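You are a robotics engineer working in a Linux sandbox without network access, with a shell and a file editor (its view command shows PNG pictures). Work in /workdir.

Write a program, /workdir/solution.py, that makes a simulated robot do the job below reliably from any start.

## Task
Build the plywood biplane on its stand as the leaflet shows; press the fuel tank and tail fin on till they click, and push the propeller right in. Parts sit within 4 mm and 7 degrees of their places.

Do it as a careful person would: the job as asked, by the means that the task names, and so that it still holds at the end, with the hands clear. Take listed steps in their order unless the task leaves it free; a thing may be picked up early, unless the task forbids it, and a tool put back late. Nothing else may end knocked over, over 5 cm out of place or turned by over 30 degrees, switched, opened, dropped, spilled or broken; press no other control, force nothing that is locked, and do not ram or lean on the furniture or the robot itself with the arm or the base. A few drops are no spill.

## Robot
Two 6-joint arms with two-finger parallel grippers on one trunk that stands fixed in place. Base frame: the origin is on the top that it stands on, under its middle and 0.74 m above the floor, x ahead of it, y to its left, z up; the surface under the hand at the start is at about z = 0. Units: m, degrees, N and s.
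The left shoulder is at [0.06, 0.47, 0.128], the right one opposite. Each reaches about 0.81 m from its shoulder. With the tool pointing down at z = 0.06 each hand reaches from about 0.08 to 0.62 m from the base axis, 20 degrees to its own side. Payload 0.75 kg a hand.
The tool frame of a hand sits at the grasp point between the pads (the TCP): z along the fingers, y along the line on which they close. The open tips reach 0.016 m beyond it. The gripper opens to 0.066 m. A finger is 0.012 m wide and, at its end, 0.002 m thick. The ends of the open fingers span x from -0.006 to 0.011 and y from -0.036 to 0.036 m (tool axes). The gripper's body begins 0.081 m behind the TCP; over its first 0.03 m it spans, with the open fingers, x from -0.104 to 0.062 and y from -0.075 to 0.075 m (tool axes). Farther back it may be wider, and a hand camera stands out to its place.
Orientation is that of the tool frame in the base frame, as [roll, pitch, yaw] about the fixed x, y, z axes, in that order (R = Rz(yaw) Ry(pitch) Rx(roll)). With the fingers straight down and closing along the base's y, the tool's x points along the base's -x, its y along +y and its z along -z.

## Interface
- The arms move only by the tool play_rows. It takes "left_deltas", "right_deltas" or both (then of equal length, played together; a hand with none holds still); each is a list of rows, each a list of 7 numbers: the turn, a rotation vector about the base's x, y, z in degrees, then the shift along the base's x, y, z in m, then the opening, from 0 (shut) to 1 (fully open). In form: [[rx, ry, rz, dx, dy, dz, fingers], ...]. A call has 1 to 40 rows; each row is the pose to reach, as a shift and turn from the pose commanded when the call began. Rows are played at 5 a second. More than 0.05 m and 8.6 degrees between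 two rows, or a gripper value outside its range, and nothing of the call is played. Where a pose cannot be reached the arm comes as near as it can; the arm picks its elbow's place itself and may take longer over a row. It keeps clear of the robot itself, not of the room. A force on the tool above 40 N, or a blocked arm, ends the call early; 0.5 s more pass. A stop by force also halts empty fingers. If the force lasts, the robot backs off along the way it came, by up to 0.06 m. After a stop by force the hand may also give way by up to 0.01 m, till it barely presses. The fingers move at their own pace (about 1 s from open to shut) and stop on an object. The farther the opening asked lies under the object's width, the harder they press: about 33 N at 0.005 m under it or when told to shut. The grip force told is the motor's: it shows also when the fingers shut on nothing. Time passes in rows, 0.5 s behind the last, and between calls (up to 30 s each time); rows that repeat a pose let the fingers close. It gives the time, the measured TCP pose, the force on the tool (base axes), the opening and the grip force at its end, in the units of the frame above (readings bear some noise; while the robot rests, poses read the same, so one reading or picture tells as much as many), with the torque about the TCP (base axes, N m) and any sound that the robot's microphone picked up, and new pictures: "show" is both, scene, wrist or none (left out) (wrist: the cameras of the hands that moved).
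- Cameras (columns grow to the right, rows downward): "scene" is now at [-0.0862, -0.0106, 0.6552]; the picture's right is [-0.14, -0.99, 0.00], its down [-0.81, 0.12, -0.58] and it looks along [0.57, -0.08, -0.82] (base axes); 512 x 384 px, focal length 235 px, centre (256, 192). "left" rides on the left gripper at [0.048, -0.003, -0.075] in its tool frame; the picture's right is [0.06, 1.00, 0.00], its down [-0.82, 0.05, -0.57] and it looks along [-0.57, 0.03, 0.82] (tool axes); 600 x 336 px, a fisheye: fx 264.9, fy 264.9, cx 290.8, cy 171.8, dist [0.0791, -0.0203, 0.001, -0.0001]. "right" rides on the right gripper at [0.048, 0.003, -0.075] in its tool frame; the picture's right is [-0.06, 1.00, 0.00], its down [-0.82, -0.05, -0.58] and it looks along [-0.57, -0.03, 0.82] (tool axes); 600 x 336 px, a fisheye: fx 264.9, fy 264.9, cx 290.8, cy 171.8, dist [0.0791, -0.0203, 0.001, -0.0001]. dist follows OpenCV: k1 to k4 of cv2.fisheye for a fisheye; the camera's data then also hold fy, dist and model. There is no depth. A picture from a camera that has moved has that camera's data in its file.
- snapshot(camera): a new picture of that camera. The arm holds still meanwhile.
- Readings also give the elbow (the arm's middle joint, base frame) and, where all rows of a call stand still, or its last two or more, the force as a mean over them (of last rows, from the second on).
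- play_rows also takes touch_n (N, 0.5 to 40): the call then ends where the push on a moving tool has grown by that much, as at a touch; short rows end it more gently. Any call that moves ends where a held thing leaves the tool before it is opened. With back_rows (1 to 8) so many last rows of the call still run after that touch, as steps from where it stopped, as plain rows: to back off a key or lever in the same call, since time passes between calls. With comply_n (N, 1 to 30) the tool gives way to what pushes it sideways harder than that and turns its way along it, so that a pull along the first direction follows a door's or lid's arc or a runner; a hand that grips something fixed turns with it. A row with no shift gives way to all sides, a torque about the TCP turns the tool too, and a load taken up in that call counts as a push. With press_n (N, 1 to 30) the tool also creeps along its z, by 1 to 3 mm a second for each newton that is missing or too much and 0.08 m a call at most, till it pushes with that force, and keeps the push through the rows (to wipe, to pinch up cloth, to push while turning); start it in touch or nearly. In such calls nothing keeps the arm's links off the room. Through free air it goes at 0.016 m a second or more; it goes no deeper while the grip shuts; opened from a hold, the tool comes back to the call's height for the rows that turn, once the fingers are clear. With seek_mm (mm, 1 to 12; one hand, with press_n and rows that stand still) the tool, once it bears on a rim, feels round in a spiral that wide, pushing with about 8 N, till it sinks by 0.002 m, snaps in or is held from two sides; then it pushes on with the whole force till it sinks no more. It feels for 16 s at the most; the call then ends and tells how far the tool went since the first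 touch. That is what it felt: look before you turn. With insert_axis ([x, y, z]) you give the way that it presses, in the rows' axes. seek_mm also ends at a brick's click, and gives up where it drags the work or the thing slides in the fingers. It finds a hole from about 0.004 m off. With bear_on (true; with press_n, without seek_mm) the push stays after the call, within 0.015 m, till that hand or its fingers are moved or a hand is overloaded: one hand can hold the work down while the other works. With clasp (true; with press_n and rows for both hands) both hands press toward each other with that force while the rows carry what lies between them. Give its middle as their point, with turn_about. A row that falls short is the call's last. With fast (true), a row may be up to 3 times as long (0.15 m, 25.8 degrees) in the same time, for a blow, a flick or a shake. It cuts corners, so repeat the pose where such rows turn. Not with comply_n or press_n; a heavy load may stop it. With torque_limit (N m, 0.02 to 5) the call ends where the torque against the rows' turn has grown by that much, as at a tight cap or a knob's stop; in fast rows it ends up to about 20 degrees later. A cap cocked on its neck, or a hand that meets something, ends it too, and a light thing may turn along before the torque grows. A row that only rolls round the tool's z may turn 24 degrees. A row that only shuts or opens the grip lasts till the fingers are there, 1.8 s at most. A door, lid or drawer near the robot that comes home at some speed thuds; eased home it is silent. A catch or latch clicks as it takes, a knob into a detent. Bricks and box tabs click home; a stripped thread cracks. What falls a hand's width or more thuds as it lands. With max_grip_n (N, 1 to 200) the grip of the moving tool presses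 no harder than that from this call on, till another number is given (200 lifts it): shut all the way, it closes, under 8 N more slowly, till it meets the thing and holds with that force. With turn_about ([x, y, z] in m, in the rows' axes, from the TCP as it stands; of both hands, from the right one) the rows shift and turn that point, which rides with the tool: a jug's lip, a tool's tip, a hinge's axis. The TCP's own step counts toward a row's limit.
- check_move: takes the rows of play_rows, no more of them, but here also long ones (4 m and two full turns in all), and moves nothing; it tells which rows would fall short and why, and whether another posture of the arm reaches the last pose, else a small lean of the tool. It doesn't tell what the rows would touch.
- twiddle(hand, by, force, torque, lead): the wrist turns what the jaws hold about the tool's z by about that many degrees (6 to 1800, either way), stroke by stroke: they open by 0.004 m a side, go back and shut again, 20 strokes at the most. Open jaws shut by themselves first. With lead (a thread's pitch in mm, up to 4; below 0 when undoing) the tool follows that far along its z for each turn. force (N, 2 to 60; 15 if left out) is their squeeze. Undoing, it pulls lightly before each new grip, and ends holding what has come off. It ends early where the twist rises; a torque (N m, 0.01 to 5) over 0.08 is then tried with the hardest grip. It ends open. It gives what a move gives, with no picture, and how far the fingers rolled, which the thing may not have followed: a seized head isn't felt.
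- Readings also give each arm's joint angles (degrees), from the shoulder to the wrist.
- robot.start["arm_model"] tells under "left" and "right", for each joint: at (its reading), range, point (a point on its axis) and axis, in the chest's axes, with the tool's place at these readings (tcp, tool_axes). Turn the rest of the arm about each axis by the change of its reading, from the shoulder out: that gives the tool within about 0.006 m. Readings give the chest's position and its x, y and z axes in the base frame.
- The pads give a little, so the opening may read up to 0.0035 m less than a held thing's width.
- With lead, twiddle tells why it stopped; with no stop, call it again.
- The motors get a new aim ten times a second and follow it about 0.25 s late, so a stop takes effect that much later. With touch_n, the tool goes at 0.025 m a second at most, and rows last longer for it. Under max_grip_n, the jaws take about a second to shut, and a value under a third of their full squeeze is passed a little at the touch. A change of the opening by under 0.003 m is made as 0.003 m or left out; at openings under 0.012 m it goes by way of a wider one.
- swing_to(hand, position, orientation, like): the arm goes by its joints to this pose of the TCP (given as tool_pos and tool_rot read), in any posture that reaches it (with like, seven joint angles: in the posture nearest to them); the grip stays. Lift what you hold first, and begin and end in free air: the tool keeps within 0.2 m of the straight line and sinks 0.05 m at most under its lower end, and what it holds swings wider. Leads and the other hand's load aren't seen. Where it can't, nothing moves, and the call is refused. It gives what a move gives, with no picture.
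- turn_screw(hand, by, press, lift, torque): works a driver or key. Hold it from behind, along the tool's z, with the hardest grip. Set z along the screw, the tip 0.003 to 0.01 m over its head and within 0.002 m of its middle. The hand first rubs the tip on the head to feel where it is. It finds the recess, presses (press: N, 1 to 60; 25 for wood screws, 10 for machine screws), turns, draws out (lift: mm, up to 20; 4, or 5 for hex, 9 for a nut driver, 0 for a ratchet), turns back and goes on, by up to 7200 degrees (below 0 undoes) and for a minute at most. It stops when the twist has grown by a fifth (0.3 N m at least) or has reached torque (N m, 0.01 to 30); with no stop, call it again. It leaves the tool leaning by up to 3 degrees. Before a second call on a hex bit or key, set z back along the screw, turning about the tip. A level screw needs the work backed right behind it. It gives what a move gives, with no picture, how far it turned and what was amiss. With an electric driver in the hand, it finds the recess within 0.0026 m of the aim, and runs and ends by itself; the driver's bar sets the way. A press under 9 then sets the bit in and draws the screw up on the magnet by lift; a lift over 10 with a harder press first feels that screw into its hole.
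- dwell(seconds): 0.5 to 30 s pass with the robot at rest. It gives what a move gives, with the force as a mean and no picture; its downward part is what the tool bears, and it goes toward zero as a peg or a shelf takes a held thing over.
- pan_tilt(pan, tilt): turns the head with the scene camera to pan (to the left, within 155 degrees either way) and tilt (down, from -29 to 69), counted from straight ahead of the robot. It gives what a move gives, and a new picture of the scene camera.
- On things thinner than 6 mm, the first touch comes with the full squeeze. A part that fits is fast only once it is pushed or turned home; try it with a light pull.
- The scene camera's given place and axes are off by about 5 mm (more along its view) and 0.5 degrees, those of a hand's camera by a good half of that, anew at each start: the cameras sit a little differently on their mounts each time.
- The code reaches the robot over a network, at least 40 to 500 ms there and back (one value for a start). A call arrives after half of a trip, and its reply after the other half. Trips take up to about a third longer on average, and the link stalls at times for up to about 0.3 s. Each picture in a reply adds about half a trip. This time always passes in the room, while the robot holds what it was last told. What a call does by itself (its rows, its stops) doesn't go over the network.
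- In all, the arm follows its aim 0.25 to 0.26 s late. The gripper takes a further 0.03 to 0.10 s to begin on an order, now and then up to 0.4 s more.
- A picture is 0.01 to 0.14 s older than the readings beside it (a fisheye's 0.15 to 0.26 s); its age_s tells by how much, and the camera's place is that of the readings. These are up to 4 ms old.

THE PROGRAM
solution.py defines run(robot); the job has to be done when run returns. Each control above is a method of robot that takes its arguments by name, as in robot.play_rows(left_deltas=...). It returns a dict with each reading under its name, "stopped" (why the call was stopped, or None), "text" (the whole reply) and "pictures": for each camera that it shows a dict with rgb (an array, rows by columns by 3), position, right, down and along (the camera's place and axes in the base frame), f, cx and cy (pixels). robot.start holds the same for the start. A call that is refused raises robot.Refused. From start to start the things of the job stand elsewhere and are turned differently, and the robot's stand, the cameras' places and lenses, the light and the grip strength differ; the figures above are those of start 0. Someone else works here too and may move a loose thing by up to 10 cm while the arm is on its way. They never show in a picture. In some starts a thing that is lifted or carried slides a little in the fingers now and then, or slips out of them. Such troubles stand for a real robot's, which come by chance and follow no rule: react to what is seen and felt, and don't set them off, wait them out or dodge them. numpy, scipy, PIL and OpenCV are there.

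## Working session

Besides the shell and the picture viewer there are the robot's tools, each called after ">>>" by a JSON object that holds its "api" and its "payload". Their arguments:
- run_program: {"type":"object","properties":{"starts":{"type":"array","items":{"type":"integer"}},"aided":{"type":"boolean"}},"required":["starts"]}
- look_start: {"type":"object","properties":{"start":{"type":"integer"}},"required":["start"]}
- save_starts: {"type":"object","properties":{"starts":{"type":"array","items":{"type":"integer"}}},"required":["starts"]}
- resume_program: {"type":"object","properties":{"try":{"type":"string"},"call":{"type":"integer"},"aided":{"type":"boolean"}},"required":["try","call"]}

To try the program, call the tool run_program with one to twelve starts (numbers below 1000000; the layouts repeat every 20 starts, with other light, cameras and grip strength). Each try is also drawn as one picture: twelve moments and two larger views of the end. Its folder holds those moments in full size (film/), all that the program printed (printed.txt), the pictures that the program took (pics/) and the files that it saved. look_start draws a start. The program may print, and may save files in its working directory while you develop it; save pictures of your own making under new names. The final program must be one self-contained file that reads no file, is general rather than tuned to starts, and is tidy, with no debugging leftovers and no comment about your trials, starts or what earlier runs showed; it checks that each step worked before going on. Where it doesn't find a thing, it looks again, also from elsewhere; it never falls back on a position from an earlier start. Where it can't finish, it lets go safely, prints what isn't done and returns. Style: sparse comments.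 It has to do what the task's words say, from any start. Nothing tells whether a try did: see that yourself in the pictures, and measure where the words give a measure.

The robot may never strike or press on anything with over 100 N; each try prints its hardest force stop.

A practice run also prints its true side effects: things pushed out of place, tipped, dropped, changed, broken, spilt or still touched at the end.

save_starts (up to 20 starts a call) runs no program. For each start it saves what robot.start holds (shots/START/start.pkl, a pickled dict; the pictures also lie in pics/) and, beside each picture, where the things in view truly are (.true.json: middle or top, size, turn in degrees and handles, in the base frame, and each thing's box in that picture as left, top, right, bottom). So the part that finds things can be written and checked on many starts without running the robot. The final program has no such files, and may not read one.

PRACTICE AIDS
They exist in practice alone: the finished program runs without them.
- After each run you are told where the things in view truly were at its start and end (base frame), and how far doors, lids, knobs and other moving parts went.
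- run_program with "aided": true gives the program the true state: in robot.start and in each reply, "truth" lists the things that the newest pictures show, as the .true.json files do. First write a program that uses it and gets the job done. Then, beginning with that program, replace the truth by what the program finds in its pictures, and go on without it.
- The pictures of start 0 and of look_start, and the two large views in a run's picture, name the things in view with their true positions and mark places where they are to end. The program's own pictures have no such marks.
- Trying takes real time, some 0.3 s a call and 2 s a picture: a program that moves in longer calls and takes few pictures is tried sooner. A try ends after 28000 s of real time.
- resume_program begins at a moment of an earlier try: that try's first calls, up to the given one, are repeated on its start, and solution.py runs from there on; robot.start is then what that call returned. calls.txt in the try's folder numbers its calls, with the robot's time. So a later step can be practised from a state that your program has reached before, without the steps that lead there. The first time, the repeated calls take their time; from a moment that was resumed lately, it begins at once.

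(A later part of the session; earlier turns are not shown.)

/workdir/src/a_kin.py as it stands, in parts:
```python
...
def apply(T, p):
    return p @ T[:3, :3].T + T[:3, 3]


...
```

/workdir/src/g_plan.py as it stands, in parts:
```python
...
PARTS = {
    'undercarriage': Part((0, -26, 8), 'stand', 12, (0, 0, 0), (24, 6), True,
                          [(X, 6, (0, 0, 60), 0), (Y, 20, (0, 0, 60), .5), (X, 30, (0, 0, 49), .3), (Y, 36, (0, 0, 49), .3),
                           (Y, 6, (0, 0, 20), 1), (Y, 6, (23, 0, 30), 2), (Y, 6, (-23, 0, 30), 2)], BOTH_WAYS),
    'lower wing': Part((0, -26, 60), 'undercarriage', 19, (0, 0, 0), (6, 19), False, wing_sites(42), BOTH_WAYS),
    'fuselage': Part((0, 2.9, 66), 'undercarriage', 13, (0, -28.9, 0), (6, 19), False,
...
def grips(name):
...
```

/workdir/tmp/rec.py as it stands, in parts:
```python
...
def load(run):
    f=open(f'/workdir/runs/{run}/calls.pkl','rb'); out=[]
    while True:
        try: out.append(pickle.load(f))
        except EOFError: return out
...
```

```bash
cd /workdir; cat src/g_plan.py src/h_find.py
```

```text
from f_rig import *
# ---------------------------------------------------------------- grips

class Part:
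    """Where a part goes on the stand, on what, and how; and where it can be gripped.

    Its mouth is the middle of the joint's leading face, of the given size; it slides on by its depth.
    A site is (axis along which the fingers close, width, middle, cost of fitting the part with that grip).
    """

    def __init__(self, place, on, depth, mouth, size, male, sites, alike=(pose(),), axes=np.eye(3)):
        self.place, self.depth, self.size = pose(p=np.array(place) * MM), depth * MM, np.array(size) * MM
        self.mouth, self.on, self.male, self.sites, self.alike = pose(axes, np.array(mouth) * MM), on, male, sites, alike
        self.out = axes[:, 2]


def wing_sites(chord):
    return [(Y, chord, (x, 0, 2.5), abs(x) / 20) for x in (0, -25, 25, -55, 55)]


BOTH_WAYS = pose(), pose(rz(np.pi))
PARTS = {
    'undercarriage': Part((0, -26, 8), 'stand', 12, (0, 0, 0), (24, 6), True,
                          [(X, 6, (0, 0, 60), 0), (Y, 20, (0, 0, 60), .5), (X, 30, (0, 0, 49), .3), (Y, 36, (0, 0, 49), .3),
                           (Y, 6, (0, 0, 20), 1), (Y, 6, (23, 0, 30), 2), (Y, 6, (-23, 0, 30), 2)], BOTH_WAYS),
    'lower wing': Part((0, -26, 60), 'undercarriage', 19, (0, 0, 0), (6, 19), False, wing_sites(42), BOTH_WAYS),
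    'fuselage': Part((0, 2.9, 66), 'undercarriage', 13, (0, -28.9, 0), (6, 19), False,
                     [(X, 18.5, (0, y, z), abs(y + 25) / 25) for y, z in ((-62, 22), (-29, 24), (-10, 22), (10, 17), (35, 20))] + [(X, 6, (0, -28.9, 46), .7)]),
    'strut': Part((78, -26, 60), 'lower wing', 6, (0, 0, 0), (6, 25), True,
                  [(X, 6, (0, 0, 54), .5), (Y, 36, (0, 0, 52), .3), (X, 6, (0, 0, 32), 0), (Y, 36, (0, 0, 12), .3), (X, 6, (0, 0, 10), 3)],
                  [A @ B for A in BOTH_WAYS for B in (pose(), pose(ry(np.pi), (0, 0, 64 * MM)))]),
    'upper wing': Part((0, -26, 118), 'fuselage', 18, (0, 0, 0), (6, 19), False, wing_sites(48), BOTH_WAYS),
    'tank': Part((0, -26, 124), 'fuselage', 12, (0, 0, 0), (6, 19), False,
                 [(X, 20, (0, y, z), abs(y) / 9) for y in (0, -9, 9) for z in (4.3, 8.5)] + [(Y, 36, (0, 0, z), .3) for z in (4.3, 8.5)]
                 + [(Z, 12.8, (0, y, 6.4), 9) for y in (-12, 12)], [A @ B for A in BOTH_WAYS for B in (pose(), pose(ry(np.pi), (0, 0, 12.8 * MM)))]),
    'tailplane': Part((0, 71, 91.7), 'fuselage', 18, (0, 0, 0), (6, 15), False, [(Y, 34, (0, 0, 3.5), 0)] + [(Z, 6, (x, 9, 3), 3) for x in (-28, 28)]),
    'fin': Part((0, 72.2, 97.7), 'fuselage', 12, (0, -1.2, 0), (6, 15), False,
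                [(X, 6, (0, 0, 19), 0), (Y, 28, (0, -1.2, 8.5), .3), (X, 16, (0, -1.2, 8.5), .3), (X, 6, (0, 7, 33), 1)]),
    'propeller': Part((0, -75, 75), 'fuselage', 22, (0, 17, 10), (5, 5), True,
                      [(Y, 6, (x, -8.5, 10), abs(x) / 12 - 1.5) for x in (-19, 19, -32, 32)] + [(Z, 16, (x, -8.5, 10), 1) for x in (-22, 22)]
                      + [(axis, 15, (0, -12.5, 10), 1) for axis in (Z,)],
                      (pose(), pose(ry(np.pi), (0, 0, 20 * MM))), rx(np.pi / 2)),
}


class Grip:
    """A pose of the tool in a part's frame."""

    def __init__(self, T, width, cost):
        self.T, self.width, self.cost = T, width, cost
        self.opening = min(width + 16 * MM, WIDEST)


def backed(T, distance):
    return T @ pose(p=-distance * Z)


@functools.cache
def grips(name):
    found = []
    for axis, width, middle, cost in PARTS[name].sites:
        for angle in np.arange(-165, 181, 15):
            approach = turn(axis * angle * DEG) @ (X if axis is Z else -Z)
            for side in (axis, -axis):
                R = np.c_[np.cross(side, approach), side, approach]
                grip = Grip(pose(R, np.array(middle) * MM - R @ PAD), width * MM, cost)
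                hands = hand(grip.T, grip.width + 5 * MM) + hand(backed(grip.T, 12 * MM), grip.opening)[:2]
                if gap(hands, [(SHAPES[name], pose())], 2 * MM) >= 1.5 * MM:
                    found.append(grip)
    return found


def awkwardness(q):
    a = q / DEG
    return (max(55 - a[2], 0) / 25) ** 2 + (max(a[2] - 140, 0) / 20) ** 2 + (a[3] / 130) ** 2 + (max(35 - a[4], a[4] - 105, 0) / 18) ** 2 + (a[5] / 160) ** 4


def strain(arm, poses):
    """How awkward these poses are, one after the other; infinite if the arm can't take them."""
    qs = np.array([ik(arm.side, T) for T in poses])
    if not reachable(qs) or np.ptp(qs, axis=0).max() > 60 * DEG:
        return np.inf
    return max(awkwardness(q) for q in qs)


def tilted(part, corner, amount):
    """The part's pose, in its own frame, with one corner of the joint leading."""
    angles = np.where(part.size < 10 * MM, 10, 6) * corner * amount * DEG * (.7 if part is PARTS['upper wing'] else 1)
    pivot = part.mouth @ pose(p=np.r_[corner * part.size / 2, 0])
    return pivot @ pose(turn([-angles[1], angles[0], 0])) @ inv(pivot)


CORNERS = np.array([(1, 1), (-1, -1), (1, -1), (-1, 1)])


class Planner:
    """Chooses arms and grips that take a part from where it is to its place."""

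    def __init__(self, rig, thing, goal):
        self.rig, self.thing, self.goal, self.part = rig, thing, goal, PARTS[thing.name]
        self.obstacles = rig.world.bodies(thing, *rig.arms)

    def cramp(self, arm, poses, width, least):
        room = .008
        for T in poses:
            room = self.rig.room(arm, ik(arm.side, T), self.obstacles, room, width)
            if room < least:
                return np.inf
        return (1 - room / .008) ** 2 * 2

    def picking(self, arm, grip):
        T = self.thing.pose() @ grip.T
        cost = strain(arm, [T, backed(T, .05), shifted(T, .04 * Z)]) * .6 + (1 + T[2, 2]) * 1.5
        if cost == np.inf or T[2, 2] > .05:
            return np.inf
        return cost + self.cramp(arm, [T, backed(T, .02), backed(T, .05)], grip.opening, 1.2 * MM)

    def corners(self, arm, grip, goal):
        entry = goal @ pose(p=self.part.out * self.part.depth)
        found = []
        for corner in CORNERS:
            T = entry @ tilted(self.part, corner, 1) @ grip.T
            cost = strain(arm, [T, goal @ grip.T, shifted(T, goal[:3, :3] @ self.part.out * .02)])
            if cost < np.inf:
                found.append((cost + self.cramp(arm, [T], grip.width, 2 * MM), corner))
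        return sorted((f for f in found if f[0] < np.inf), key=lambda f: f[0])

    def seating(self, arm, grip, alike):
        """The cost of fitting the part with this grip, turned as one of its likes."""
        T = self.goal @ alike @ grip.T
        if T[2, 2] > .05 or strain(arm, [T, backed(T, .04)]) == np.inf:
            return np.inf
        middle = apply(alike @ grip.T, PAD) - self.part.mouth[:3, 3]
        cost = grip.cost + (1 + T[2, 2]) * 3 + 2 * (alike[2, 2] < 0 and self.thing.name == 'strut')
        cost += self.cramp(arm, [T], grip.width + 5 * MM, .5 * MM)
        cost += cost < np.inf and self.cramp(arm, [backed(T, .015), backed(T, .04)], grip.width + 10 * MM, 2 * MM)
        corners = self.corners(arm, Grip(alike @ grip.T, grip.width, 0), self.goal) if cost < np.inf else []
        return cost + corners[0][0] + .2 * (4 - len(corners)) if corners else np.inf

    def best_seating(self, arm, grip):
        return min(((self.seating(arm, grip, alike), alike) for alike in self.part.alike), key=lambda s: s[0])

    @staticmethod
    def apart(first, second):
        """Whether two hands can hold the part together, and come and go."""
        a, b = first.T, second.T
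        if a[:3, 2] @ b[:3, 2] > .5:
            return False
        holding = hand(a, first.width), hand(b, second.width)
        moving = [hand(g.T, g.width + .012) + hand(backed(g.T, .02), g.width + .012) for g in (first, second)]
        return all(gap(x, y, .006) >= .005 for x, y in ((moving[0], holding[1]), (moving[1], holding[0])))

    def meeting(self, giver, first, second):
        """A pose of the part at which one hand can pass it to the other."""
        taker, rng = self.rig.other(giver), np.random.default_rng(0)
        across = unit(first.T[:3, 2] - second.T[:3, 2]) * (1 if giver.side == 'right' else -1)
        base = turn(unit(np.cross(across, Y)) * np.arccos(np.clip(across @ Y, -1, 1)))
        middle, options = (first.T[:3, 3] + second.T[:3, 3]) / 2, []
        for _ in range(500):
            R = turn(rng.normal(size=3) * .35) @ ry(rng.uniform(-np.pi, np.pi)) @ base
            spot = rng.uniform([.12, -.25, .07], [.42, .25, .26])
            H = pose(R, spot - R @ middle)
            cost = strain(giver, [H @ first.T, backed(H @ first.T, .04)])
            cost += cost < np.inf and strain(taker, [H @ second.T, backed(H @ second.T, .05)])
            if cost < np.inf:
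                options.append((cost * .5 + spot[2] * 6 + 1.5 * np.exp(-(norm(spot[:2] - self.goal[:2, 3]) / .13) ** 2), H))
        for cost, H in sorted(options, key=lambda o: o[0])[:60]:
            qs = [ik(giver.side, H @ first.T), ik(taker.side, H @ second.T)]
            if all(self.rig.room(arm, ik(arm.side, T), self.obstacles, .021, WIDEST, load, q) > .02 for arm, T, load, q in (
                    (giver, H @ first.T, (self.thing.shape, inv(first.T)), None), (giver, backed(H @ first.T, .05), None, qs[1]),
                    (taker, H @ second.T, None, None), (taker, backed(H @ second.T, .05), None, qs[0]))):
                return cost, H
        return np.inf, None

    def plan(self, avoid=()):
        """A list of (arm, grip, where the part is when that grip is taken)."""
        holder = self.thing.parent if self.thing.parent in self.rig.arms else None
        options = [(arm, grip) for arm in self.rig.arms for grip in grips(self.thing.name)]
        if holder:
            starts = [(0, holder, Grip(inv(self.thing.T), holder.grip.width, holder.grip.cost))]
        else:
            starts = [(self.picking(arm, grip) + avoid.count((arm, grip)), arm, grip) for arm, grip in options]
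        starts = sorted((s for s in starts if s[0] < np.inf), key=lambda s: s[0])
        plans = [(cost + self.best_seating(arm, grip)[0], [(arm, grip, None)]) for cost, arm, grip in starts]
        best = min(plans, key=lambda p: p[0], default=(np.inf, None))
        if best[0] > 7 and starts:
            ends = sorted(((self.best_seating(arm, grip)[0], arm, grip) for arm, grip in options), key=lambda e: e[0])
            ends = [e for e in ends if e[0] < np.inf]
            pairs = sorted(((a[0] + b[0] + 3, a, b) for a in starts for b in ends if a[1] is not b[1]), key=lambda p: p[0])
            tried = 0
            for cost, (_, giver, first), (_, taker, second) in pairs[:1500]:
                if cost + 1.5 > best[0] or tried > 25:
                    break
                if self.apart(first, second):
                    tried += 1
                    extra, H = self.meeting(giver, first, second)
                    if cost + extra < best[0]:
                        best = cost + extra, [(giver, first, None), (taker, second, H)]
            if best[0] == np.inf:
                best = self.there_and_back(starts, ends)
        if best[0] == np.inf:
            raise Trouble('no way to bring the %s to its place' % self.thing.name)
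        self.cost = best[0]
        return best[1]

    def there_and_back(self, starts, ends):
        tried = 0
        for _, arm, first in starts[:8]:
            for second in sorted(grips(self.thing.name), key=lambda g: g.T[:3, 2] @ first.T[:3, 2]):
                if tried < 40 and self.apart(first, second):
                    for _, _, third in itertools.islice((e for e in ends[:80] if e[1] is arm and self.apart(second, e[2])), 2):
                        tried += 1
                        there, back = self.meeting(arm, first, second), self.meeting(self.rig.other(arm), second, third)
                        if there[0] + back[0] < np.inf:
                            return 20, [(arm, first, None), (self.rig.other(arm), second, there[1]), (arm, third, back[1])]
        return np.inf, None
from g_plan import *
# ---------------------------------------------------------------- finding things

TABLE = np.array([[-.02, -.62], [.67, .56]])
FACES = [Z, X, -X, Y, -Y, -Z]
SLANTS = [unit(np.array(v, float)) for v in np.array(np.meshgrid(*[[-1, 0, 1]] * 3)).reshape(3, -1).T if abs(v).sum() > 1]


def holder(name, x, y, z, yaw=0):
    return name, pose(rz(yaw * DEG), np.array([x, y, z]) * MM)


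HOLDERS = {'wing board': [holder('upper wing', 0, 68, 25), holder('lower wing', 0, -5, 25), holder('tailplane', -72, -76, 25)],
           'fuselage board': [holder('strut', 16.5, -46, 4), holder('strut', 54.5, -46, 4), holder('propeller', 90.5, -30, 33, 90),
                              holder('fuselage', -15.4, 52, 16, -90), holder('undercarriage', -66, -48, 4)]}


def upright(up):
    return rx(np.pi) if up @ Z < -.99 else turn(unit(np.cross(up, Z)) * np.arccos(up @ Z))


def laden(name, T):
    return [(SHAPES[name], T)] + [(SHAPES[n], T @ B) for n, B in HOLDERS.get(name, [])[:3]]


class Search:
    """Where a picture differs from what is known, and how a missing thing would explain that."""

    def __init__(self, picture, world):
        self.picture, self.world = picture, world
        self.cost = np.minimum(picture.table[Picture.index(picture.image)], 7).astype(np.float32)
        self.update()

    def update(self):
        self.view, self.known = self.picture.camera.pose(), self.world.bodies() + FEET
        (w, h), eye = self.picture.size, self.view[:3, 3]
        uv = np.stack(np.meshgrid(np.arange(1., w + 1, 3), np.arange(1., h + 1, 3)), -1)
        rays = self.picture.rays(uv).reshape(-1, 3) @ self.view[:3, :3].T
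        far, body, _, material, _ = cast(self.known, eye, rays)
        self.ground = (eye + rays * far[:, None]).reshape(*uv.shape[:2], 3)
        valid = ((self.ground[..., :2] > TABLE[0]) & (self.ground[..., :2] < TABLE[1])).all(-1) & self.picture.within(uv, 0)
        valid &= (norm(self.ground, axis=-1) > .06) & np.array([s.hi[2] < .1 for s, _ in self.known] + [True])[body].reshape(valid.shape)

        def full(mask):
            return np.kron(mask.reshape(valid.shape).astype(np.uint8), np.ones((3, 3), np.uint8))[:h, :w]

        usual = np.full((h, w), 7, np.float32)
        for m in np.unique(material):
            usual = np.where(cv2.dilate(full(material == m), np.ones((5, 5))), np.minimum(usual, self.cost[..., m]), usual)
        self.evidence = (usual[..., None] - self.cost - .7) * full(valid)[..., None]

    def blobs(self, shape):
        main = [m for m in shape.materials if MATERIALS[m] not in ('dark', 'edge')]
        worth = (self.evidence[..., shape.materials].max(-1) > 1.5).astype(np.uint8)
        count, labels, boxes, middles = cv2.connectedComponentsWithStats(cv2.morphologyEx(worth, cv2.MORPH_CLOSE, np.ones((3, 3))))
        total = np.bincount(labels.ravel(), (self.evidence[..., main].max(-1) > 1.5).ravel(), count)
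        found = []
        for k in np.argsort(-total[1:])[:12] + 1:
            u, v = middles[k].astype(int) // 3
            point = self.ground[v, u]
            share = total[k] * (norm(point - self.view[:3, 3]) / self.picture.f) ** 2 / shape.area
            if share > .03:
                found.append((abs(np.log(share / .5)), point, boxes[k, :4]))
        return [f[1:] for f in sorted(found, key=lambda f: f[0])[:4]]

    def guesses(self, name, point, box, ups):
        """Slides the thing's silhouettes over one blob."""
        shape, eye, half = SHAPES[name], self.view[:3, 3], 14 if name in PARTS else 22
        ahead = unit(point - eye)
        right = unit(np.cross(ahead, self.view[:3, 1]))
        axes = np.array([right, np.cross(ahead, right), ahead])
        pitch = shape.radius / half / (norm(point - eye) - .02)
        reach = half + int(min(max(box[2:]) / 2 / self.picture.f / pitch, 50)) + 3

        def fan(n):
            d = np.stack([*np.meshgrid(*[np.arange(-n, n + 1) * pitch] * 2), np.ones((2 * n + 1,) * 2)], -1) @ axes
            return d / norm(d, axis=-1, keepdims=True)

        wide, narrow = fan(reach), fan(half).reshape(-1, 3)
        uv = self.picture.project(wide @ self.view[:3, :3]).astype(np.float32)
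        blur = max(pitch * self.picture.f * .4, .3)
        maps = {m: cv2.remap(cv2.GaussianBlur(self.evidence[..., m], (0, 0), blur), uv[..., 0], uv[..., 1], cv2.INTER_LINEAR)
                for s, _ in laden(name, pose()) for m in s.materials}
        found = []
        for up in ups:
            for yaw in np.arange(0, 360, 20 if shape.radius < .04 else 10):
                R = rz(yaw * DEG) @ upright(up)
                height = shape.mid @ R[2] + (point[2] - (shape.corners @ R[2]).min() if name in PARTS else 0)

                def placed(d):
                    return pose(R, eye + d * (height - eye[2]) / min(d[2], -.05) - R @ shape.mid)

                _, body, _, material, _ = cast(laden(name, placed(ahead)), eye, narrow, floor=False)
                material = np.where(body >= 0, material, -1).reshape(2 * half + 1, -1)
                score = sum(cv2.matchTemplate(maps[m], (material == m).astype(np.float32), cv2.TM_CCORR) for m in maps)
                v, u = np.unravel_index(score.argmax(), score.shape)
                found.append((score[v, u] * (pitch * self.picture.f) ** 2, placed(wide[v + half, u + half])))
        return found

    def agreement(self, name, T, rays=3000):
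        """The evidence under the thing's silhouette, in all and on average, and how much of it is in view."""
        own = laden(name, T)
        uv = self.picture.project(apply(inv(self.view) @ T, SHAPES[name].skin))
        lo, hi = np.maximum(uv.min(0), 0), np.minimum(uv.max(0), self.picture.size - 1)
        step = max(1, np.sqrt(np.prod(np.maximum(hi - lo, 0)) / rays))
        grid = np.stack(np.meshgrid(np.arange(lo[0], hi[0], step), np.arange(lo[1], hi[1], step)), -1).reshape(-1, 2).round()
        _, body, _, material, _ = cast(own + self.known, self.view[:3, 3], self.picture.rays(grid) @ self.view[:3, :3].T)
        mine = (body >= 0) & (body < len(own))
        u, v = grid[mine].astype(int).T
        evidence = self.evidence[v, u, material[mine]].sum()
        return evidence * step ** 2, evidence / max(len(u), 1), self.picture.within(uv, 0).mean()

    def candidates(self, name, ups, hunches=()):
        shape, tried, results = SHAPES[name], [], []
        guesses = [g for point, box in self.blobs(shape) for g in self.guesses(name, point, box, ups)]
        guesses = sorted(guesses + [(self.agreement(name, T, 500)[0] * 1.3, T) for T in hunches], key=lambda g: -g[0])
        for score, T in guesses[:150]:
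            corners = np.vstack([apply(B, s.corners) for s, B in laden(name, T)])
            if score <= max(.4 * guesses[0][0], 0) or len(tried) == 10:
                break
            if any(norm(corners[::2, None] - other, axis=2).min(1).max() < min(.3 * shape.radius, .025) for other in tried):
                continue
            tried.append(corners)
            free = np.array([1, 1, 1] if name in PARTS else [.02, .02, 1])
            for k in (1, .4):
                centre = apply(T, shape.mid)
                cov = spread(free[::-1].clip(None, 1)[[0, 0, 2]] * shape.radius * 70 * k, free * min(.3 / shape.radius + 2, 13) * k)
                ray = unit(centre - self.view[:3, 3])
                cov[:3, :3] += np.outer(ray, ray) * (.012 * k * free[0]) ** 2
                fit = Fit(self.picture, laden(name, T), self.known, centre, cov)
                T = nudged(pose(p=centre), fit.motion) @ pose(p=-centre) @ T
                if fit.support < .25:
                    break
            results.append((fit.support, *self.agreement(name, T), T, fit))
        return results
```

```bash
cd /workdir; cat solution.py; echo ------; cat tmp/ex2.py; echo ------; cat tmp/dev.py; echo -----; cat tmp/rec.py; echo -----; cat tmp/t4.py; echo ----; cat tmp/t2.py
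```

```text
import sys; sys.path[:0]=['/workdir/tmp']
from ex2 import *
def run(robot):
    rig,w,T,S=setup(robot); b,a=rig.arms; uc=T['undercarriage']; part=PARTS[uc.name]; sd=a.side; half=np.array([12,3]); male=True
    g,s=pick(rig,a,uc,S)
    G=lambda:shifted(S.pose()@part.place@s,Z*part.depth)
    rig.travel(a,shifted(G(),Z*.012)@inv(uc.T)); rig.look(a.camera,uc,S); rig.fingers(b,.066) if b.command is not None else 0
    say('az',watch(rig,b,G()[:3,3]+Z*.005,30,.15)); ims=[]
    TX,TY,FZ,FL=10,6,2,1
    for trial in range(4):
        sg=np.array([(1,1),(-1,-1),(1,-1),(-1,1)][trial%4]); c=part.mouth+np.r_[sg*half*MM,0]; to=np.r_[sg,0]*(1 if male else -1)
        tilt=np.array([-sg[1]*(TX if male else TY),sg[0]*(TY if male else TX),0])*DEG
        def place(h,m,f): return G()@pose(p=c+Z*h-to*m)@pose(turn(tilt*f))@pose(p=-c)
        def rel():
            M=inv(G())@uc.pose(); return np.r_[(apply(M,c)-c)*1e3*(to+Z),rotvec(M[:3,:3])/DEG].round(1)
        def go(A,B,n,tail=4):
            P=[]
            for k in range(n+tail):
                h,m,f,fl,fz=np.array(A)+(np.array(B)-A)*min(1,(k+1)/n)
                P0=place(h*MM,m*MM,f); pt=apply(P0,c); q=ik(sd,P0@inv(uc.T)); _,pp,ax=chain(sd,q); J=np.cross(ax,pt-pp)
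                qc=rig.aim(a,q)+J@(G()[:3,:3]@(to*fl-Z*fz))/K; on=(-1)**(k//2)*(k<n+tail-1)
                p=min((np.array((1,)+p) for p in itertools.product((1,-1),repeat=5)),key=lambda p:norm((p*FRICTION)@J))
                P.append(fk(sd,qc+p*FRICTION*1.1*on))
            rig.play(a,P); r0=rel(); free=(apply(inv(G())@fk(sd,q+qc-rig.aim(a,q))@uc.T,c)-c)*1e3*(to+Z)
            uc.loosen(spread(.3,.6),a.pose()@pose(p=PAD)); S.loosen(spread(np.array([1,1,.01]),np.array([.02,.02,.5])))
            h0,s0=uc.T,S.pose(); rig.look(a.camera,uc,S); r1=rel(); pic=rig.look(b.camera,uc,S)
            u=pic.project(apply(inv(b.camera.pose()),G()[:3,3])).astype(int)
            ims.append(cv2.resize(pic.image[u[1]-30:u[1]+45,u[0]-45:u[0]+45][::-1,::-1,::-1].astype(np.uint8),None,fx=3,fy=3,interpolation=cv2.INTER_CUBIC))
            say(B,'free',free.round(1),'read',r0,'own',r1[:3],'other',rel(),'slip',(between(h0,uc.T)[3:]/DEG).round(1),(between(s0,S.pose())[:2]*1e3).round(1),a.force)
        seq=[(12,0,0,0,0),(4,2.2,1,0,0),(-.4,2.2,1,0,FZ),(-1,0,1,FL*.3,FZ),(-1,0,1,FL,FZ),(-3,0,0,FL*.6,FZ),(-8,0,0,0,FZ)]
        for A,B in zip(seq,seq[1:]): go(A,B,8)
        rig.glide(a,place(.012,0,0)@inv(uc.T),tail=0); tile(ims,6,'o.png'); say('')
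------
import sys,os; sys.path[:0]=['/workdir/src','/workdir/tmp']
from dev import *
from g_plan import *
from rec import *
import itertools
K=np.array([43,170,170,40,30,11.])
V=int(os.getcwd().split('start')[-1])//20
LOG=open('log.txt','w',buffering=1)
def say(*a): print(*a,file=LOG)
def setup(robot):
    robot=Rec(robot); rig=Rig(robot); w=rig.world; T={}
    for t in robot.truth:
        n=NAMES.get(t['name'],t['name']); T[n]=Thing(w,n,tpose(t),spread(np.array([2,2,.2]),np.array([.2,.2,1])))
    T['leaflet'].marks=lambda c:[]
    for a in rig.arms: w.observe(Picture(robot.start['pictures'][a.side],a.camera))
    S=T['stand']; S.doubt=lambda:(spread(np.array([3,3,.01]),np.array([.02,.02,1.5])),S.pose())
    return rig,w,T,S
def pick(rig,a,uc,S,lean=0):
    name=uc.name; part=PARTS[name]; rig.park(rig.other(a)); sd=a.side
    best=min(((abs(g.T[2,2]+np.cos(lean*DEG))*30+.1*abs(ik(sd,uc.pose()@g.T)[5])+.1*abs(ik(sd,S.pose()@part.place@s@g.T)[5]),i,g,s) for i,g in enumerate(grips(name,part.seat,45)) for s in part.alike
        if reachable(ik(sd,uc.pose()@g.T)) and reachable(ik(sd,shifted(S.pose()@part.place@s@g.T,Z*.04)))),key=lambda c:c[0])
    _,_,g,s=best
    back=lambda d:uc.pose()@g.T@pose(p=[0,0,-d])
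    for _ in range(3):
        rig.travel(a,back(.06)); rig.look(a.camera,uc)
        if uc.seen: break
        rig.call('snapshot',camera='scene'); t=min((t for t in rig.robot.truth if NAMES.get(t['name'],t['name'])==name),key=lambda t:norm(t['centre']-uc.centre()))
        uc.reset(tpose(t),spread(np.array([2,2,.2]),np.array([.2,.2,1])))
    rig.fingers(a,g.width+.016); rig.glide(a,back(.025),tail=4); rig.look(a.camera,uc)
    rig.settle(a,back(0),apply(back(0),PAD),.0015,tries=2); a.trim*=0
    rig.fingers(a,0)
    uc.doubt=lambda:(spread(1.5,3),a.pose()@pose(p=PAD))
    uc.attach(a); a.held=uc; uc.loosen(spread(1.5,3)); rig.glide(a,shifted(a.pose(),Z*.04),tail=0)
    return g,s
def watch(rig,b,point,elev=25,dist=.13):
    obst=rig.world.bodies(b); C=[]
    for az in range(0,360,15):
        for roll in (0,180):
          for up,elev,dist in itertools.product((-15,0,15),(30,40),(.15,.18,.21)):
            d=rz(az*DEG)@ry(elev*DEG)@X; d2=rz(az*DEG)@ry((elev+up)*DEG)@X; right=unit(np.cross(d2,Z)); R=np.c_[right,np.cross(d2,right),d2]@rz(roll*DEG)
            Tt=pose(R,point-d*dist)@inv(b.camera.T); q=ik(b.side,Tt)
            if reachable(q) and rig.room(b,q,obst,.03,partner=rig.other(b).q)>.014: C.append((.2*abs(q[3])+.2*abs(q[5])+abs(up)*.01+elev*.03+dist*20,(az,elev,dist),Tt))
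    c=min(C,key=lambda c:c[0]); rig.travel(b,c[2]); return c[1]
------
import sys, pickle, json, time; sys.path.insert(0,'/workdir/src')
from e_arm import *
np.set_printoptions(precision=2,suppress=True,linewidth=170)
NAMES={'biplane stand':'stand','wing parts board':'wing board','fuselage parts board':'fuselage board','wing strut':'strut','tail fin':'fin','fuel tank':'tank','biplane leaflet':'leaflet'}
def tpose(t): return pose(rz(np.radians(t['yaw'])),[*t['centre'][:2],t['foot_top_z'][0]])
def truth(st): return json.load(open(f'/workdir/shots/{st}/pics/000_scene.true.json'))['things']
def start(st): return pickle.load(open(f'/workdir/shots/{st}/start.pkl','rb'))
def draw(pic,world,sc=2,things=None,crop=None):
    im=cv2.resize((255*(pic.image[...,::-1]/255.)**.8).astype(np.uint8),None,fx=sc,fy=sc,interpolation=cv2.INTER_CUBIC)
    for t in things or world.things:
        own=t.marks(pic.camera) if hasattr(t,'marks') else t.bodies()
        if not own: continue
        e=Outline(pic,pic.camera.pose(),own,world.bodies(t),np.zeros(3),2.5)
        for u in np.round((e.uv+.5)*sc-.5).astype(int): im[u[1]:u[1]+1+(sc>1.5),u[0]:u[0]+1+(sc>1.5)]=(255,0,255) if t.seen else (255,255,0)
    if crop: im=im[int(crop[1]*sc):int(crop[3]*sc),int(crop[0]*sc):int(crop[2]*sc)]
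    return im[::-1,::-1].copy() if pic.lens is not None else im
def tile(ims,cols,out):
    H=max(i.shape[0] for i in ims);W=max(i.shape[1] for i in ims)
    ims=[cv2.copyMakeBorder(i,0,H-i.shape[0],0,W-i.shape[1],0) for i in ims]
    while len(ims)%cols: ims.append(ims[0]*0)
    cv2.imwrite(out,np.vstack([np.hstack(ims[j:j+cols]) for j in range(0,len(ims),cols)]))
-----
import pickle, time, atexit
class Rec:
    """Records all calls and replies (dev only)."""
    def __init__(s,robot): s.r=robot; s.start=robot.start; s.Refused=robot.Refused; s.f=open('calls.pkl','wb'); pickle.dump(('start',{},robot.start),s.f); s.n=0; s.truth=robot.start.get('truth')
    def __getattr__(s,k):
        def f(**kw):
            r=getattr(s.r,k)(**kw); s.n+=1; s.last=r; pickle.dump((k,kw,r),s.f); s.f.flush()
            if r.get('truth'): s.truth=r['truth']
            return r
        return f
def load(run):
    f=open(f'/workdir/runs/{run}/calls.pkl','rb'); out=[]
    while True:
        try: out.append(pickle.load(f))
        except EOFError: return out
def extra(r): return ' | '.join(l for l in r['text'].split('\n') if not l.startswith(('left_','right_','chest','head','t:','left joints','right joints')))
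class End(BaseException): pass
class Replay:
    """Gives the recorded replies again, whatever is asked."""
    class Refused(Exception): pass
    def __init__(s,run): s.C=load(run); s.start=s.C[0][2]; s.n=0
    def __getattr__(s,k):
        def f(**kw):
            s.n+=1
            if s.n>=len(s.C) or s.C[s.n][0]!=k: raise End('call %d %s'%(s.n,k))
            return s.C[s.n][2]
        return f
-----
import sys; sys.path[:0]=['/workdir/src','/workdir/tmp']
from dev import *
from h_find import *
STEPS=[('undercarriage',1),('lower wing',1),('fuselage',1),('strut',1),('strut',-1),('upper wing',1),('tank',1),('tailplane',1),('fin',1),('propeller',1)]
def tp(t,n):
    if t['tilt']<5: return tpose(t)
    sh=SHAPES[n]; best=None
    for ax in (X,-X,Y,-Y):
        R=rz(t['yaw']*DEG)@turn(ax*t['tilt']*DEG); c=apply(pose(R),np.array(list(itertools.product(*zip(sh.lo,sh.hi)))))
        e=abs(np.ptp(c[:,2])-(t['foot_top_z'][1]-t['foot_top_z'][0]))
        if best is None or e<best[0]: best=e,R
    T=pose(best[1],t['centre']-best[1]@sh.mid); T[2,3]-=apply(T,sh.corners)[:,2].min(); return T
for st in map(int,sys.argv[1:]):
    class R: start=start(st)
    rig=Rig(R); w=rig.world; TH=[Thing(w,NAMES.get(t['name'],t['name']),tp(t,NAMES.get(t['name'],t['name'])),spread(1,1)) for t in truth(st)]
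    S=[t for t in TH if t.name=='stand'][0]; out=[]; t0=time.time()
    rig.wall=max(.545,max(apply(t.pose(),t.shape.corners)[:,1].max() for t in TH)+.07)
    for n,sg in STEPS:
        th=[t for t in TH if t.name==n][0]; TH.remove(th); place=PARTS[n].place.copy(); place[0,3]*=sg
        P=Planner(rig,th,S.pose()@place)
        try:
            p=P.plan(); a,g,_=p[-1]; c,al=P.best_seating(a,g); lean=np.degrees(np.arccos(-(al@g.T)[2,2]))
            out.append('%s:%s%d/%.1f'%(n[:2],''.join(x[0].side[0].upper() for x in p),round(lean),P.cost))
        except Trouble: out.append(n[:4]+':FAIL')
        th.T=S.pose()@place
    print(st,' '.join(out),'t%.0f'%(time.time()-t0),flush=True)
----
import sys; sys.path[:0]=['/workdir/src','/workdir/tmp']
from dev import *
from h_find import *
ims=[]
for st in map(int,sys.argv[1:]):
    class R: start=start(st)
    rig=Rig(R); w=rig.world; pic=Picture(R.start['pictures']['scene'],rig.head); TR={NAMES.get(t['name'],t['name']):t for t in truth(st)}
    S=Search(pic,w); out=[]
    for n in('stand','wing board','fuselage board','leaflet'):
        t0=time.time(); res=S.candidates(n,[Z]) if n!='leaflet' else S.candidates(n,[],[pose(rz(a*DEG),(x,y,0)) for x in np.arange(.47,.67,.03) for y in np.arange(-.24,.25,.04) for a in(-105,-90,-75)])
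        if not res: out.append(n+' none'); continue
        r=max(res,key=lambda r:r[0]*r[1]); d=between(tpose(TR[n]),r[4])
        out.append('%s s%.2f e%.1f d%.0f y%.0f t%.1f'%(n[:5],r[0],r[2],norm(d[:3])*1e3,d[5]/DEG,time.time()-t0))
        [Thing(w,m,r[4]@B,spread(2,1)) for m,B in HOLDERS.get(n,[])[:3]]; th=Thing(w,n,r[4],spread(2,1)); th.seen=True; S.update()
    print(st,' | '.join(out)); ims.append(draw(pic,w,1.5,crop=(40,40,480,320)))
tile(ims[:6],3,'/workdir/tmp/o.png')
```

View /workdir/start0/pics/000_scene.png

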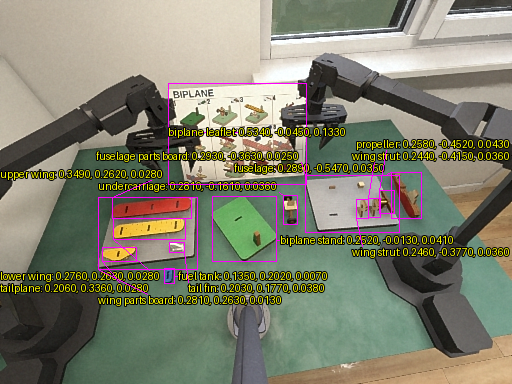

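```bash
cd /workdir; ls runs runs/003_start0/pics; python3 -c "
import json
for t in json.load(open('shots/0/pics/000_scene.true.json'))['things']: print(t)
" | cut -c1-330
```

```text
runs:
002_start1
003_start0
004_start0
005_start0
005_start7
006_start0
007_start0
008_start0
009_start0
010_start0
011_start0
011_start100
011_start20
011_start40
011_start60
011_start80
012_start60
013_start60
014_start60
015_start60

runs/003_start0/pics:
000_left.json
000_left.png
000_right.json
000_right.png
000_scene.json
000_scene.png
002_right.json
002_right.png
003_right.json
003_right.png
005_right.json
005_right.png
006_right.json
006_right.png
007_right.json
007_right.png
009_right.json
009_right.png
011_left.json
011_left.png
013_left.json
013_left.png
014_left.json
014_left.png
015_left.json
015_left.png
016_left.json
016_left.png
018_left.json
018_left.png
020_scene.json
020_scene.png
{'name': 'biplane stand', 'centre': [0.252, -0.013, 0.041], 'size': [0.124, 0.184, 0.082], 'yaw': 118.0, 'tilt': 0, 'foot_top_z': [0.0, 0.082], 'box': [212, 196, 276, 261]}
{'name': 'undercarriage', 'centre': [0.281, -0.161, 0.036], 'size': [0.092, 0.036, 0.071], 'yaw': 176.0, 'tilt': 0, 'foot_top_z': [0.0, 0.071], 'box': [283, 195, 297, 224]}
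{'name': 'lower wing', 'centre': [0.276, 0.263, 0.028], 'size': [0.204, 0.042, 0.006], 'yaw': -91.0, 'tilt': 0, 'foot_top_z': [0.025, 0.031], 'box': [113, 218, 185, 239]}
{'name': 'fuselage', 'centre': [0.289, -0.547, 0.035], 'size': [0.019, 0.167, 0.07], 'yaw': -94.0, 'tilt': 0, 'foot_top_z': [0.0, 0.07], 'box': [391, 172, 421, 218]}
{'name': 'wing strut', 'centre': [0.246, -0.377, 0.036], 'size': [0.006, 0.036, 0.064], 'yaw': -93.0, 'tilt': 0, 'foot_top_z': [0.004, 0.068], 'box': [356, 199, 368, 218]}
{'name': 'wing strut', 'centre': [0.244, -0.415, 0.036], 'size': [0.006, 0.036, 0.064], 'yaw': -93.0, 'tilt': 0, 'foot_top_z': [0.004, 0.068], 'box': [368, 198, 380, 217]}
{'name': 'upper wing', 'centre': [0.349, 0.262, 0.028], 'size': [0.24, 0.048, 0.006], 'yaw': -91.0, 'tilt': 0, 'foot_top_z': [0.025, 0.031], 'box': [112, 197, 191, 218]}
{'name': 'tailplane', 'centre': [0.206, 0.336, 0.028], 'size': [0.088, 0.034, 0.006], 'yaw': -91.0, 'tilt': 0, 'foot_top_z': [0.025, 0.031], 'box': [102, 247, 136, 261]}
{'name': 'propeller', 'centre': [0.258, -0.452, 0.043], 'size': [0.084, 0.035, 0.02], 'yaw': -3.0, 'tilt': 0, 'foot_top_z': [0.033, 0.053], 'box': [379, 190, 394, 213]}
{'name': 'fuel tank', 'centre': [0.135, 0.202, 0.007], 'size': [0.02, 0.036, 0.013], 'yaw': 89.0, 'tilt': 0, 'foot_top_z': [0.0, 0.013], 'box': [164, 268, 174, 283]}
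{'name': 'tail fin', 'centre': [0.203, 0.177, 0.038], 'size': [0.016, 0.031, 0.043], 'yaw': -1.0, 'tilt': 0, 'foot_top_z': [0.016, 0.059], 'box': [169, 242, 184, 252]}
{'name': 'wing parts board', 'centre': [0.281, 0.263, 0.013], 'size': [0.26, 0.2, 0.025], 'yaw': -91.0, 'tilt': 0, 'foot_top_z': [0.0, 0.025], 'box': [98, 197, 197, 269]}
{'name': 'biplane leaflet', 'centre': [0.534, -0.045, 0.133], 'size': [0.42, 0.193, 0.265], 'yaw': -93.0, 'tilt': 0, 'foot_top_z': [0.0, 0.265], 'box': [168, 83, 306, 184]}
{'name': 'fuselage parts board', 'centre': [0.293, -0.363, 0.025], 'size': [0.25, 0.19, 0.05], 'yaw': -93.0, 'tilt': 0, 'foot_top_z': [0.0, 0.05], 'box': [305, 175, 399, 232]}
```

```bash
cd /workdir; export OMP_NUM_THREADS=1; cat > tmp/t5.py <<'E'
import sys; sys.path[:0]=['/workdir/src','/workdir/tmp']
from dev import *
from h_find import *
for n in PARTS:
    from collections import Counter
    print(n,Counter((round(g.width*1e3,1),tuple((apply(g.T,PAD)*1e3).round(0))) for g in grips(n)).items())
E
python3 tmp/t5.py | sed 's/np.float64//g' | cut -c1-700
python3 - <<'E'
import json
for s in range(20):
    T=json.load(open(f'/workdir/shots/{s}/pics/000_scene.true.json'))['things']
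    print(s,' | '.join('%s %s y%.0f t%s z%s'%(t['name'][-4:],t['centre'][:2],t['yaw'],t['tilt'],t['foot_top_z']) for t in T if t['name'] in('tail fin','fuel tank','biplane stand')))
E
```

```text
undercarriage dict_items([((6.0, ((0.0), (0.0), (60.0))), 20), ((20.0, ((0.0), (0.0), (60.0))), 20), ((36.0, ((0.0), (0.0), (49.0))), 48), ((6.0, ((0.0), (0.0), (20.0))), 16), ((6.0, ((23.0), (0.0), (30.0))), 8), ((6.0, ((-23.0), (0.0), (30.0))), 8)])
lower wing dict_items([((42.0, ((0.0), (0.0), (3.0))), 26), ((42.0, ((0.0), (0.0), (2.0))), 2), ((42.0, ((-25.0), (0.0), (3.0))), 30), ((42.0, ((-25.0), (0.0), (2.0))), 6), ((42.0, ((25.0), (0.0), (3.0))), 30), ((42.0, ((25.0), (0.0), (2.0))), 6), ((42.0, ((-55.0), (0.0), (3.0))), 30), ((42.0, ((-55.0), (0.0), (2.0))), 6), ((42.0, ((55.0), (0.0), (3.0))), 30), ((42.0, ((55.0), (0.0), (2.0))), 6)])
fuselage dict_items([((18.5, ((0.0), (-62.0), (22.0))), 35), ((18.5, ((0.0), (-29.0), (24.0))), 35), ((18.5, ((0.0), (-10.0), (22.0))), 40), ((18.5, ((0.0), (10.0), (17.0))), 39), ((18.5, ((0.0), (35.0), (20.0))), 36), ((6.0, ((0.0), (-29.0), (46.0))), 18)])
strut dict_items([((6.0, ((0.0), (0.0), (54.0))), 48), ((36.0, ((0.0), (0.0), (52.0))), 48), ((6.0, ((0.0), (0.0), (32.0))), 48), ((36.0, ((0.0), (0.0), (12.0))), 48), ((6.0, ((0.0), (0.0), (10.0))), 48)])
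upper wing dict_items([((48.0, ((0.0), (0.0), (3.0))), 24), ((48.0, ((-25.0), (0.0), (3.0))), 27), ((48.0, ((-25.0), (0.0), (2.0))), 1), ((48.0, ((25.0), (0.0), (3.0))), 27), ((48.0, ((25.0), (0.0), (2.0))), 1), ((48.0, ((-55.0), (0.0), (3.0))), 30), ((48.0, ((-55.0), (0.0), (2.0))), 6), ((48.0, ((55.0), (0.0), (3.0))), 30), ((48.0, ((55.0), (0.0), (2.0))), 6)])
tank dict_items([((20.0, ((0.0), (0.0), (4.0))), 48), ((20.0, ((0.0), (0.0), (8.0))), 44), ((20.0, ((0.0), (0.0), (9.0))), 4), ((20.0, ((0.0), (-9.0), (4.0))), 48), ((20.0, ((0.0), (-9.0), (8.0))), 44), ((20.0, ((0.0), (-9.0), (9.0))), 4), ((20.0, ((0.0), (9.0), (4.0))), 48), ((20.0, ((0.0), (9.0), (8.0))), 44), ((20.0, ((0.0), (9.0), (9.0))), 4), ((36.0, ((0.0), (0.0), (4.0))), 48), ((36.0, ((0.0), (0.0), (8.0))), 44), ((36.0, ((0.0), (0.0), (9.0))), 4), ((12.8, ((0.0), (-12.0), (6.0))), 48), ((12.8, ((0.0), (12.0), (6.0))), 48)])
tailplane dict_items([((34.0, ((0.0), (0.0), (3.0))), 34), ((34.0, ((0.0), (0.0), (4.0))), 14), ((6.0, ((-28.0), (9.0), (3.0))), 48), ((6.0, ((28.0), (9.0), (3.0))), 48)])
fin dict_items([((6.0, ((0.0), (0.0), (19.0))), 2), ((28.0, ((0.0), (-1.0), (8.0))), 44), ((28.0, ((0.0), (-1.0), (9.0))), 4), ((16.0, ((0.0), (-1.0), (8.0))), 44), ((16.0, ((0.0), (-1.0), (9.0))), 4), ((6.0, ((0.0), (7.0), (33.0))), 31)])
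propeller dict_items([((6.0, ((-19.0), (-8.0), (10.0))), 30), ((6.0, ((19.0), (-8.0), (10.0))), 30), ((6.0, ((-32.0), (-8.0), (10.0))), 38), ((6.0, ((32.0), (-8.0), (10.0))), 38), ((16.0, ((-22.0), (-8.0), (10.0))), 41), ((16.0, ((-22.0), (-9.0), (10.0))), 7), ((16.0, ((22.0), (-8.0), (10.0))), 41), ((16.0, ((22.0), (-9.0), (10.0))), 7)])
0 tand [0.252, -0.013] y118 t0 z[0.0, 0.082] | tank [0.135, 0.202] y89 t0 z[0.0, 0.013] |  fin [0.203, 0.177] y-1 t0 z[0.016, 0.059]
1 tand [0.328, 0.07] y-101 t0 z[0.0, 0.082] | tank [0.194, 0.308] y14 t0 z[0.0, 0.013] |  fin [0.17, 0.223] y-116 t99 z[-0.005, 0.018]
2 tand [0.299, 0.051] y159 t0 z[0.0, 0.082] | tank [0.168, 0.298] y-94 t33 z[0.0, 0.03] |  fin [0.166, 0.157] y32 t99 z[-0.005, 0.018]
3 tand [0.305, 0.044] y93 t0 z[0.0, 0.082] | tank [0.157, 0.367] y52 t0 z[0.0, 0.013] |  fin [0.21, 0.198] y143 t99 z[-0.005, 0.018]
4 tand [0.248, -0.054] y-91 t0 z[0.0, 0.082] | tank [0.222, 0.154] y4 t0 z[0.016, 0.029] |  fin [0.127, 0.126] y-52 t99 z[-0.005, 0.018]
5 tand [0.318, -0.022] y159 t0 z[0.0, 0.082] | tank [0.274, 0.211] y-106 t0 z[0.016, 0.029] |  fin [0.362, 0.132] y-140 t99 z[-0.005, 0.018]
6 tand [0.301, 0.059] y-69 t0 z[0.0, 0.082] | tank [0.189, 0.376] y151 t0 z[0.0, 0.013] |  fin [0.196, 0.222] y-152 t121 z[-0.016, 0.033]
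7 tand [0.286, 0.019] y-26 t0 z[0.0, 0.082] | tank [0.191, 0.33] y93 t0 z[0.0, 0.013] |  fin [0.155, 0.189] y44 t99 z[-0.005, 0.018]
8 tand [0.333, -0.012] y-83 t0 z[0.0, 0.082] | tank [0.277, 0.158] y87 t90 z[0.0, 0.02] |  fin [0.158, 0.111] y142 t99 z[-0.005, 0.018]
9 tand [0.295, -0.093] y-166 t0 z[0.0, 0.082] | tank [0.359, 0.067] y67 t0 z[0.0, 0.013] |  fin [0.242, 0.053] y68 t99 z[-0.005, 0.018]
10 tand [0.301, -0.08] y-122 t0 z[0.0, 0.082] | tank [0.161, 0.301] y143 t0 z[0.0, 0.013] |  fin [0.177, 0.168] y131 t99 z[-0.005, 0.018]
11 tand [0.25, -0.059] y41 t0 z[0.0, 0.082] | tank [0.11, 0.3] y-13 t0 z[0.0, 0.013] |  fin [0.133, 0.154] y-50 t99 z[-0.005, 0.018]
12 tand [0.292, 0.022] y15 t0 z[0.0, 0.082] | tank [0.197, 0.368] y-17 t0 z[0.0, 0.013] |  fin [0.231, 0.185] y16 t99 z[-0.005, 0.018]
13 tand [0.297, -0.028] y56 t0 z[0.0, 0.082] | tank [0.131, 0.131] y-84 t0 z[0.0, 0.013] |  fin [0.276, 0.114] y35 t99 z[-0.005, 0.018]
14 tand [0.344, 0.059] y41 t0 z[0.0, 0.082] | tank [0.178, 0.278] y63 t0 z[0.0, 0.013] |  fin [0.175, 0.191] y135 t99 z[-0.005, 0.018]
15 tand [0.286, -0.029] y-94 t0 z[0.0, 0.082] | tank [0.159, 0.171] y98 t90 z[0.0, 0.036] |  fin [0.261, 0.086] y-31 t99 z[-0.005, 0.018]
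16 tand [0.324, 0.061] y-117 t0 z[0.0, 0.082] | tank [0.232, 0.356] y11 t0 z[0.016, 0.029] |  fin [0.283, 0.232] y-81 t99 z[-0.005, 0.018]
17 tand [0.285, 0.077] y89 t0 z[0.0, 0.082] | tank [0.192, 0.434] y-108 t0 z[0.0, 0.013] |  fin [0.153, 0.268] y-55 t99 z[-0.005, 0.018]
18 tand [0.297, 0.077] y-100 t0 z[0.0, 0.082] | tank [0.292, 0.261] y53 t0 z[0.0, 0.013] |  fin [0.253, 0.191] y-174 t99 z[-0.005, 0.018]
19 tand [0.278, -0.049] y89 t0 z[0.0, 0.082] | tank [0.214, 0.152] y87 t42 z[-0.002, 0.034] |  fin [0.208, 0.118] y121 t99 z[-0.005, 0.018]
```

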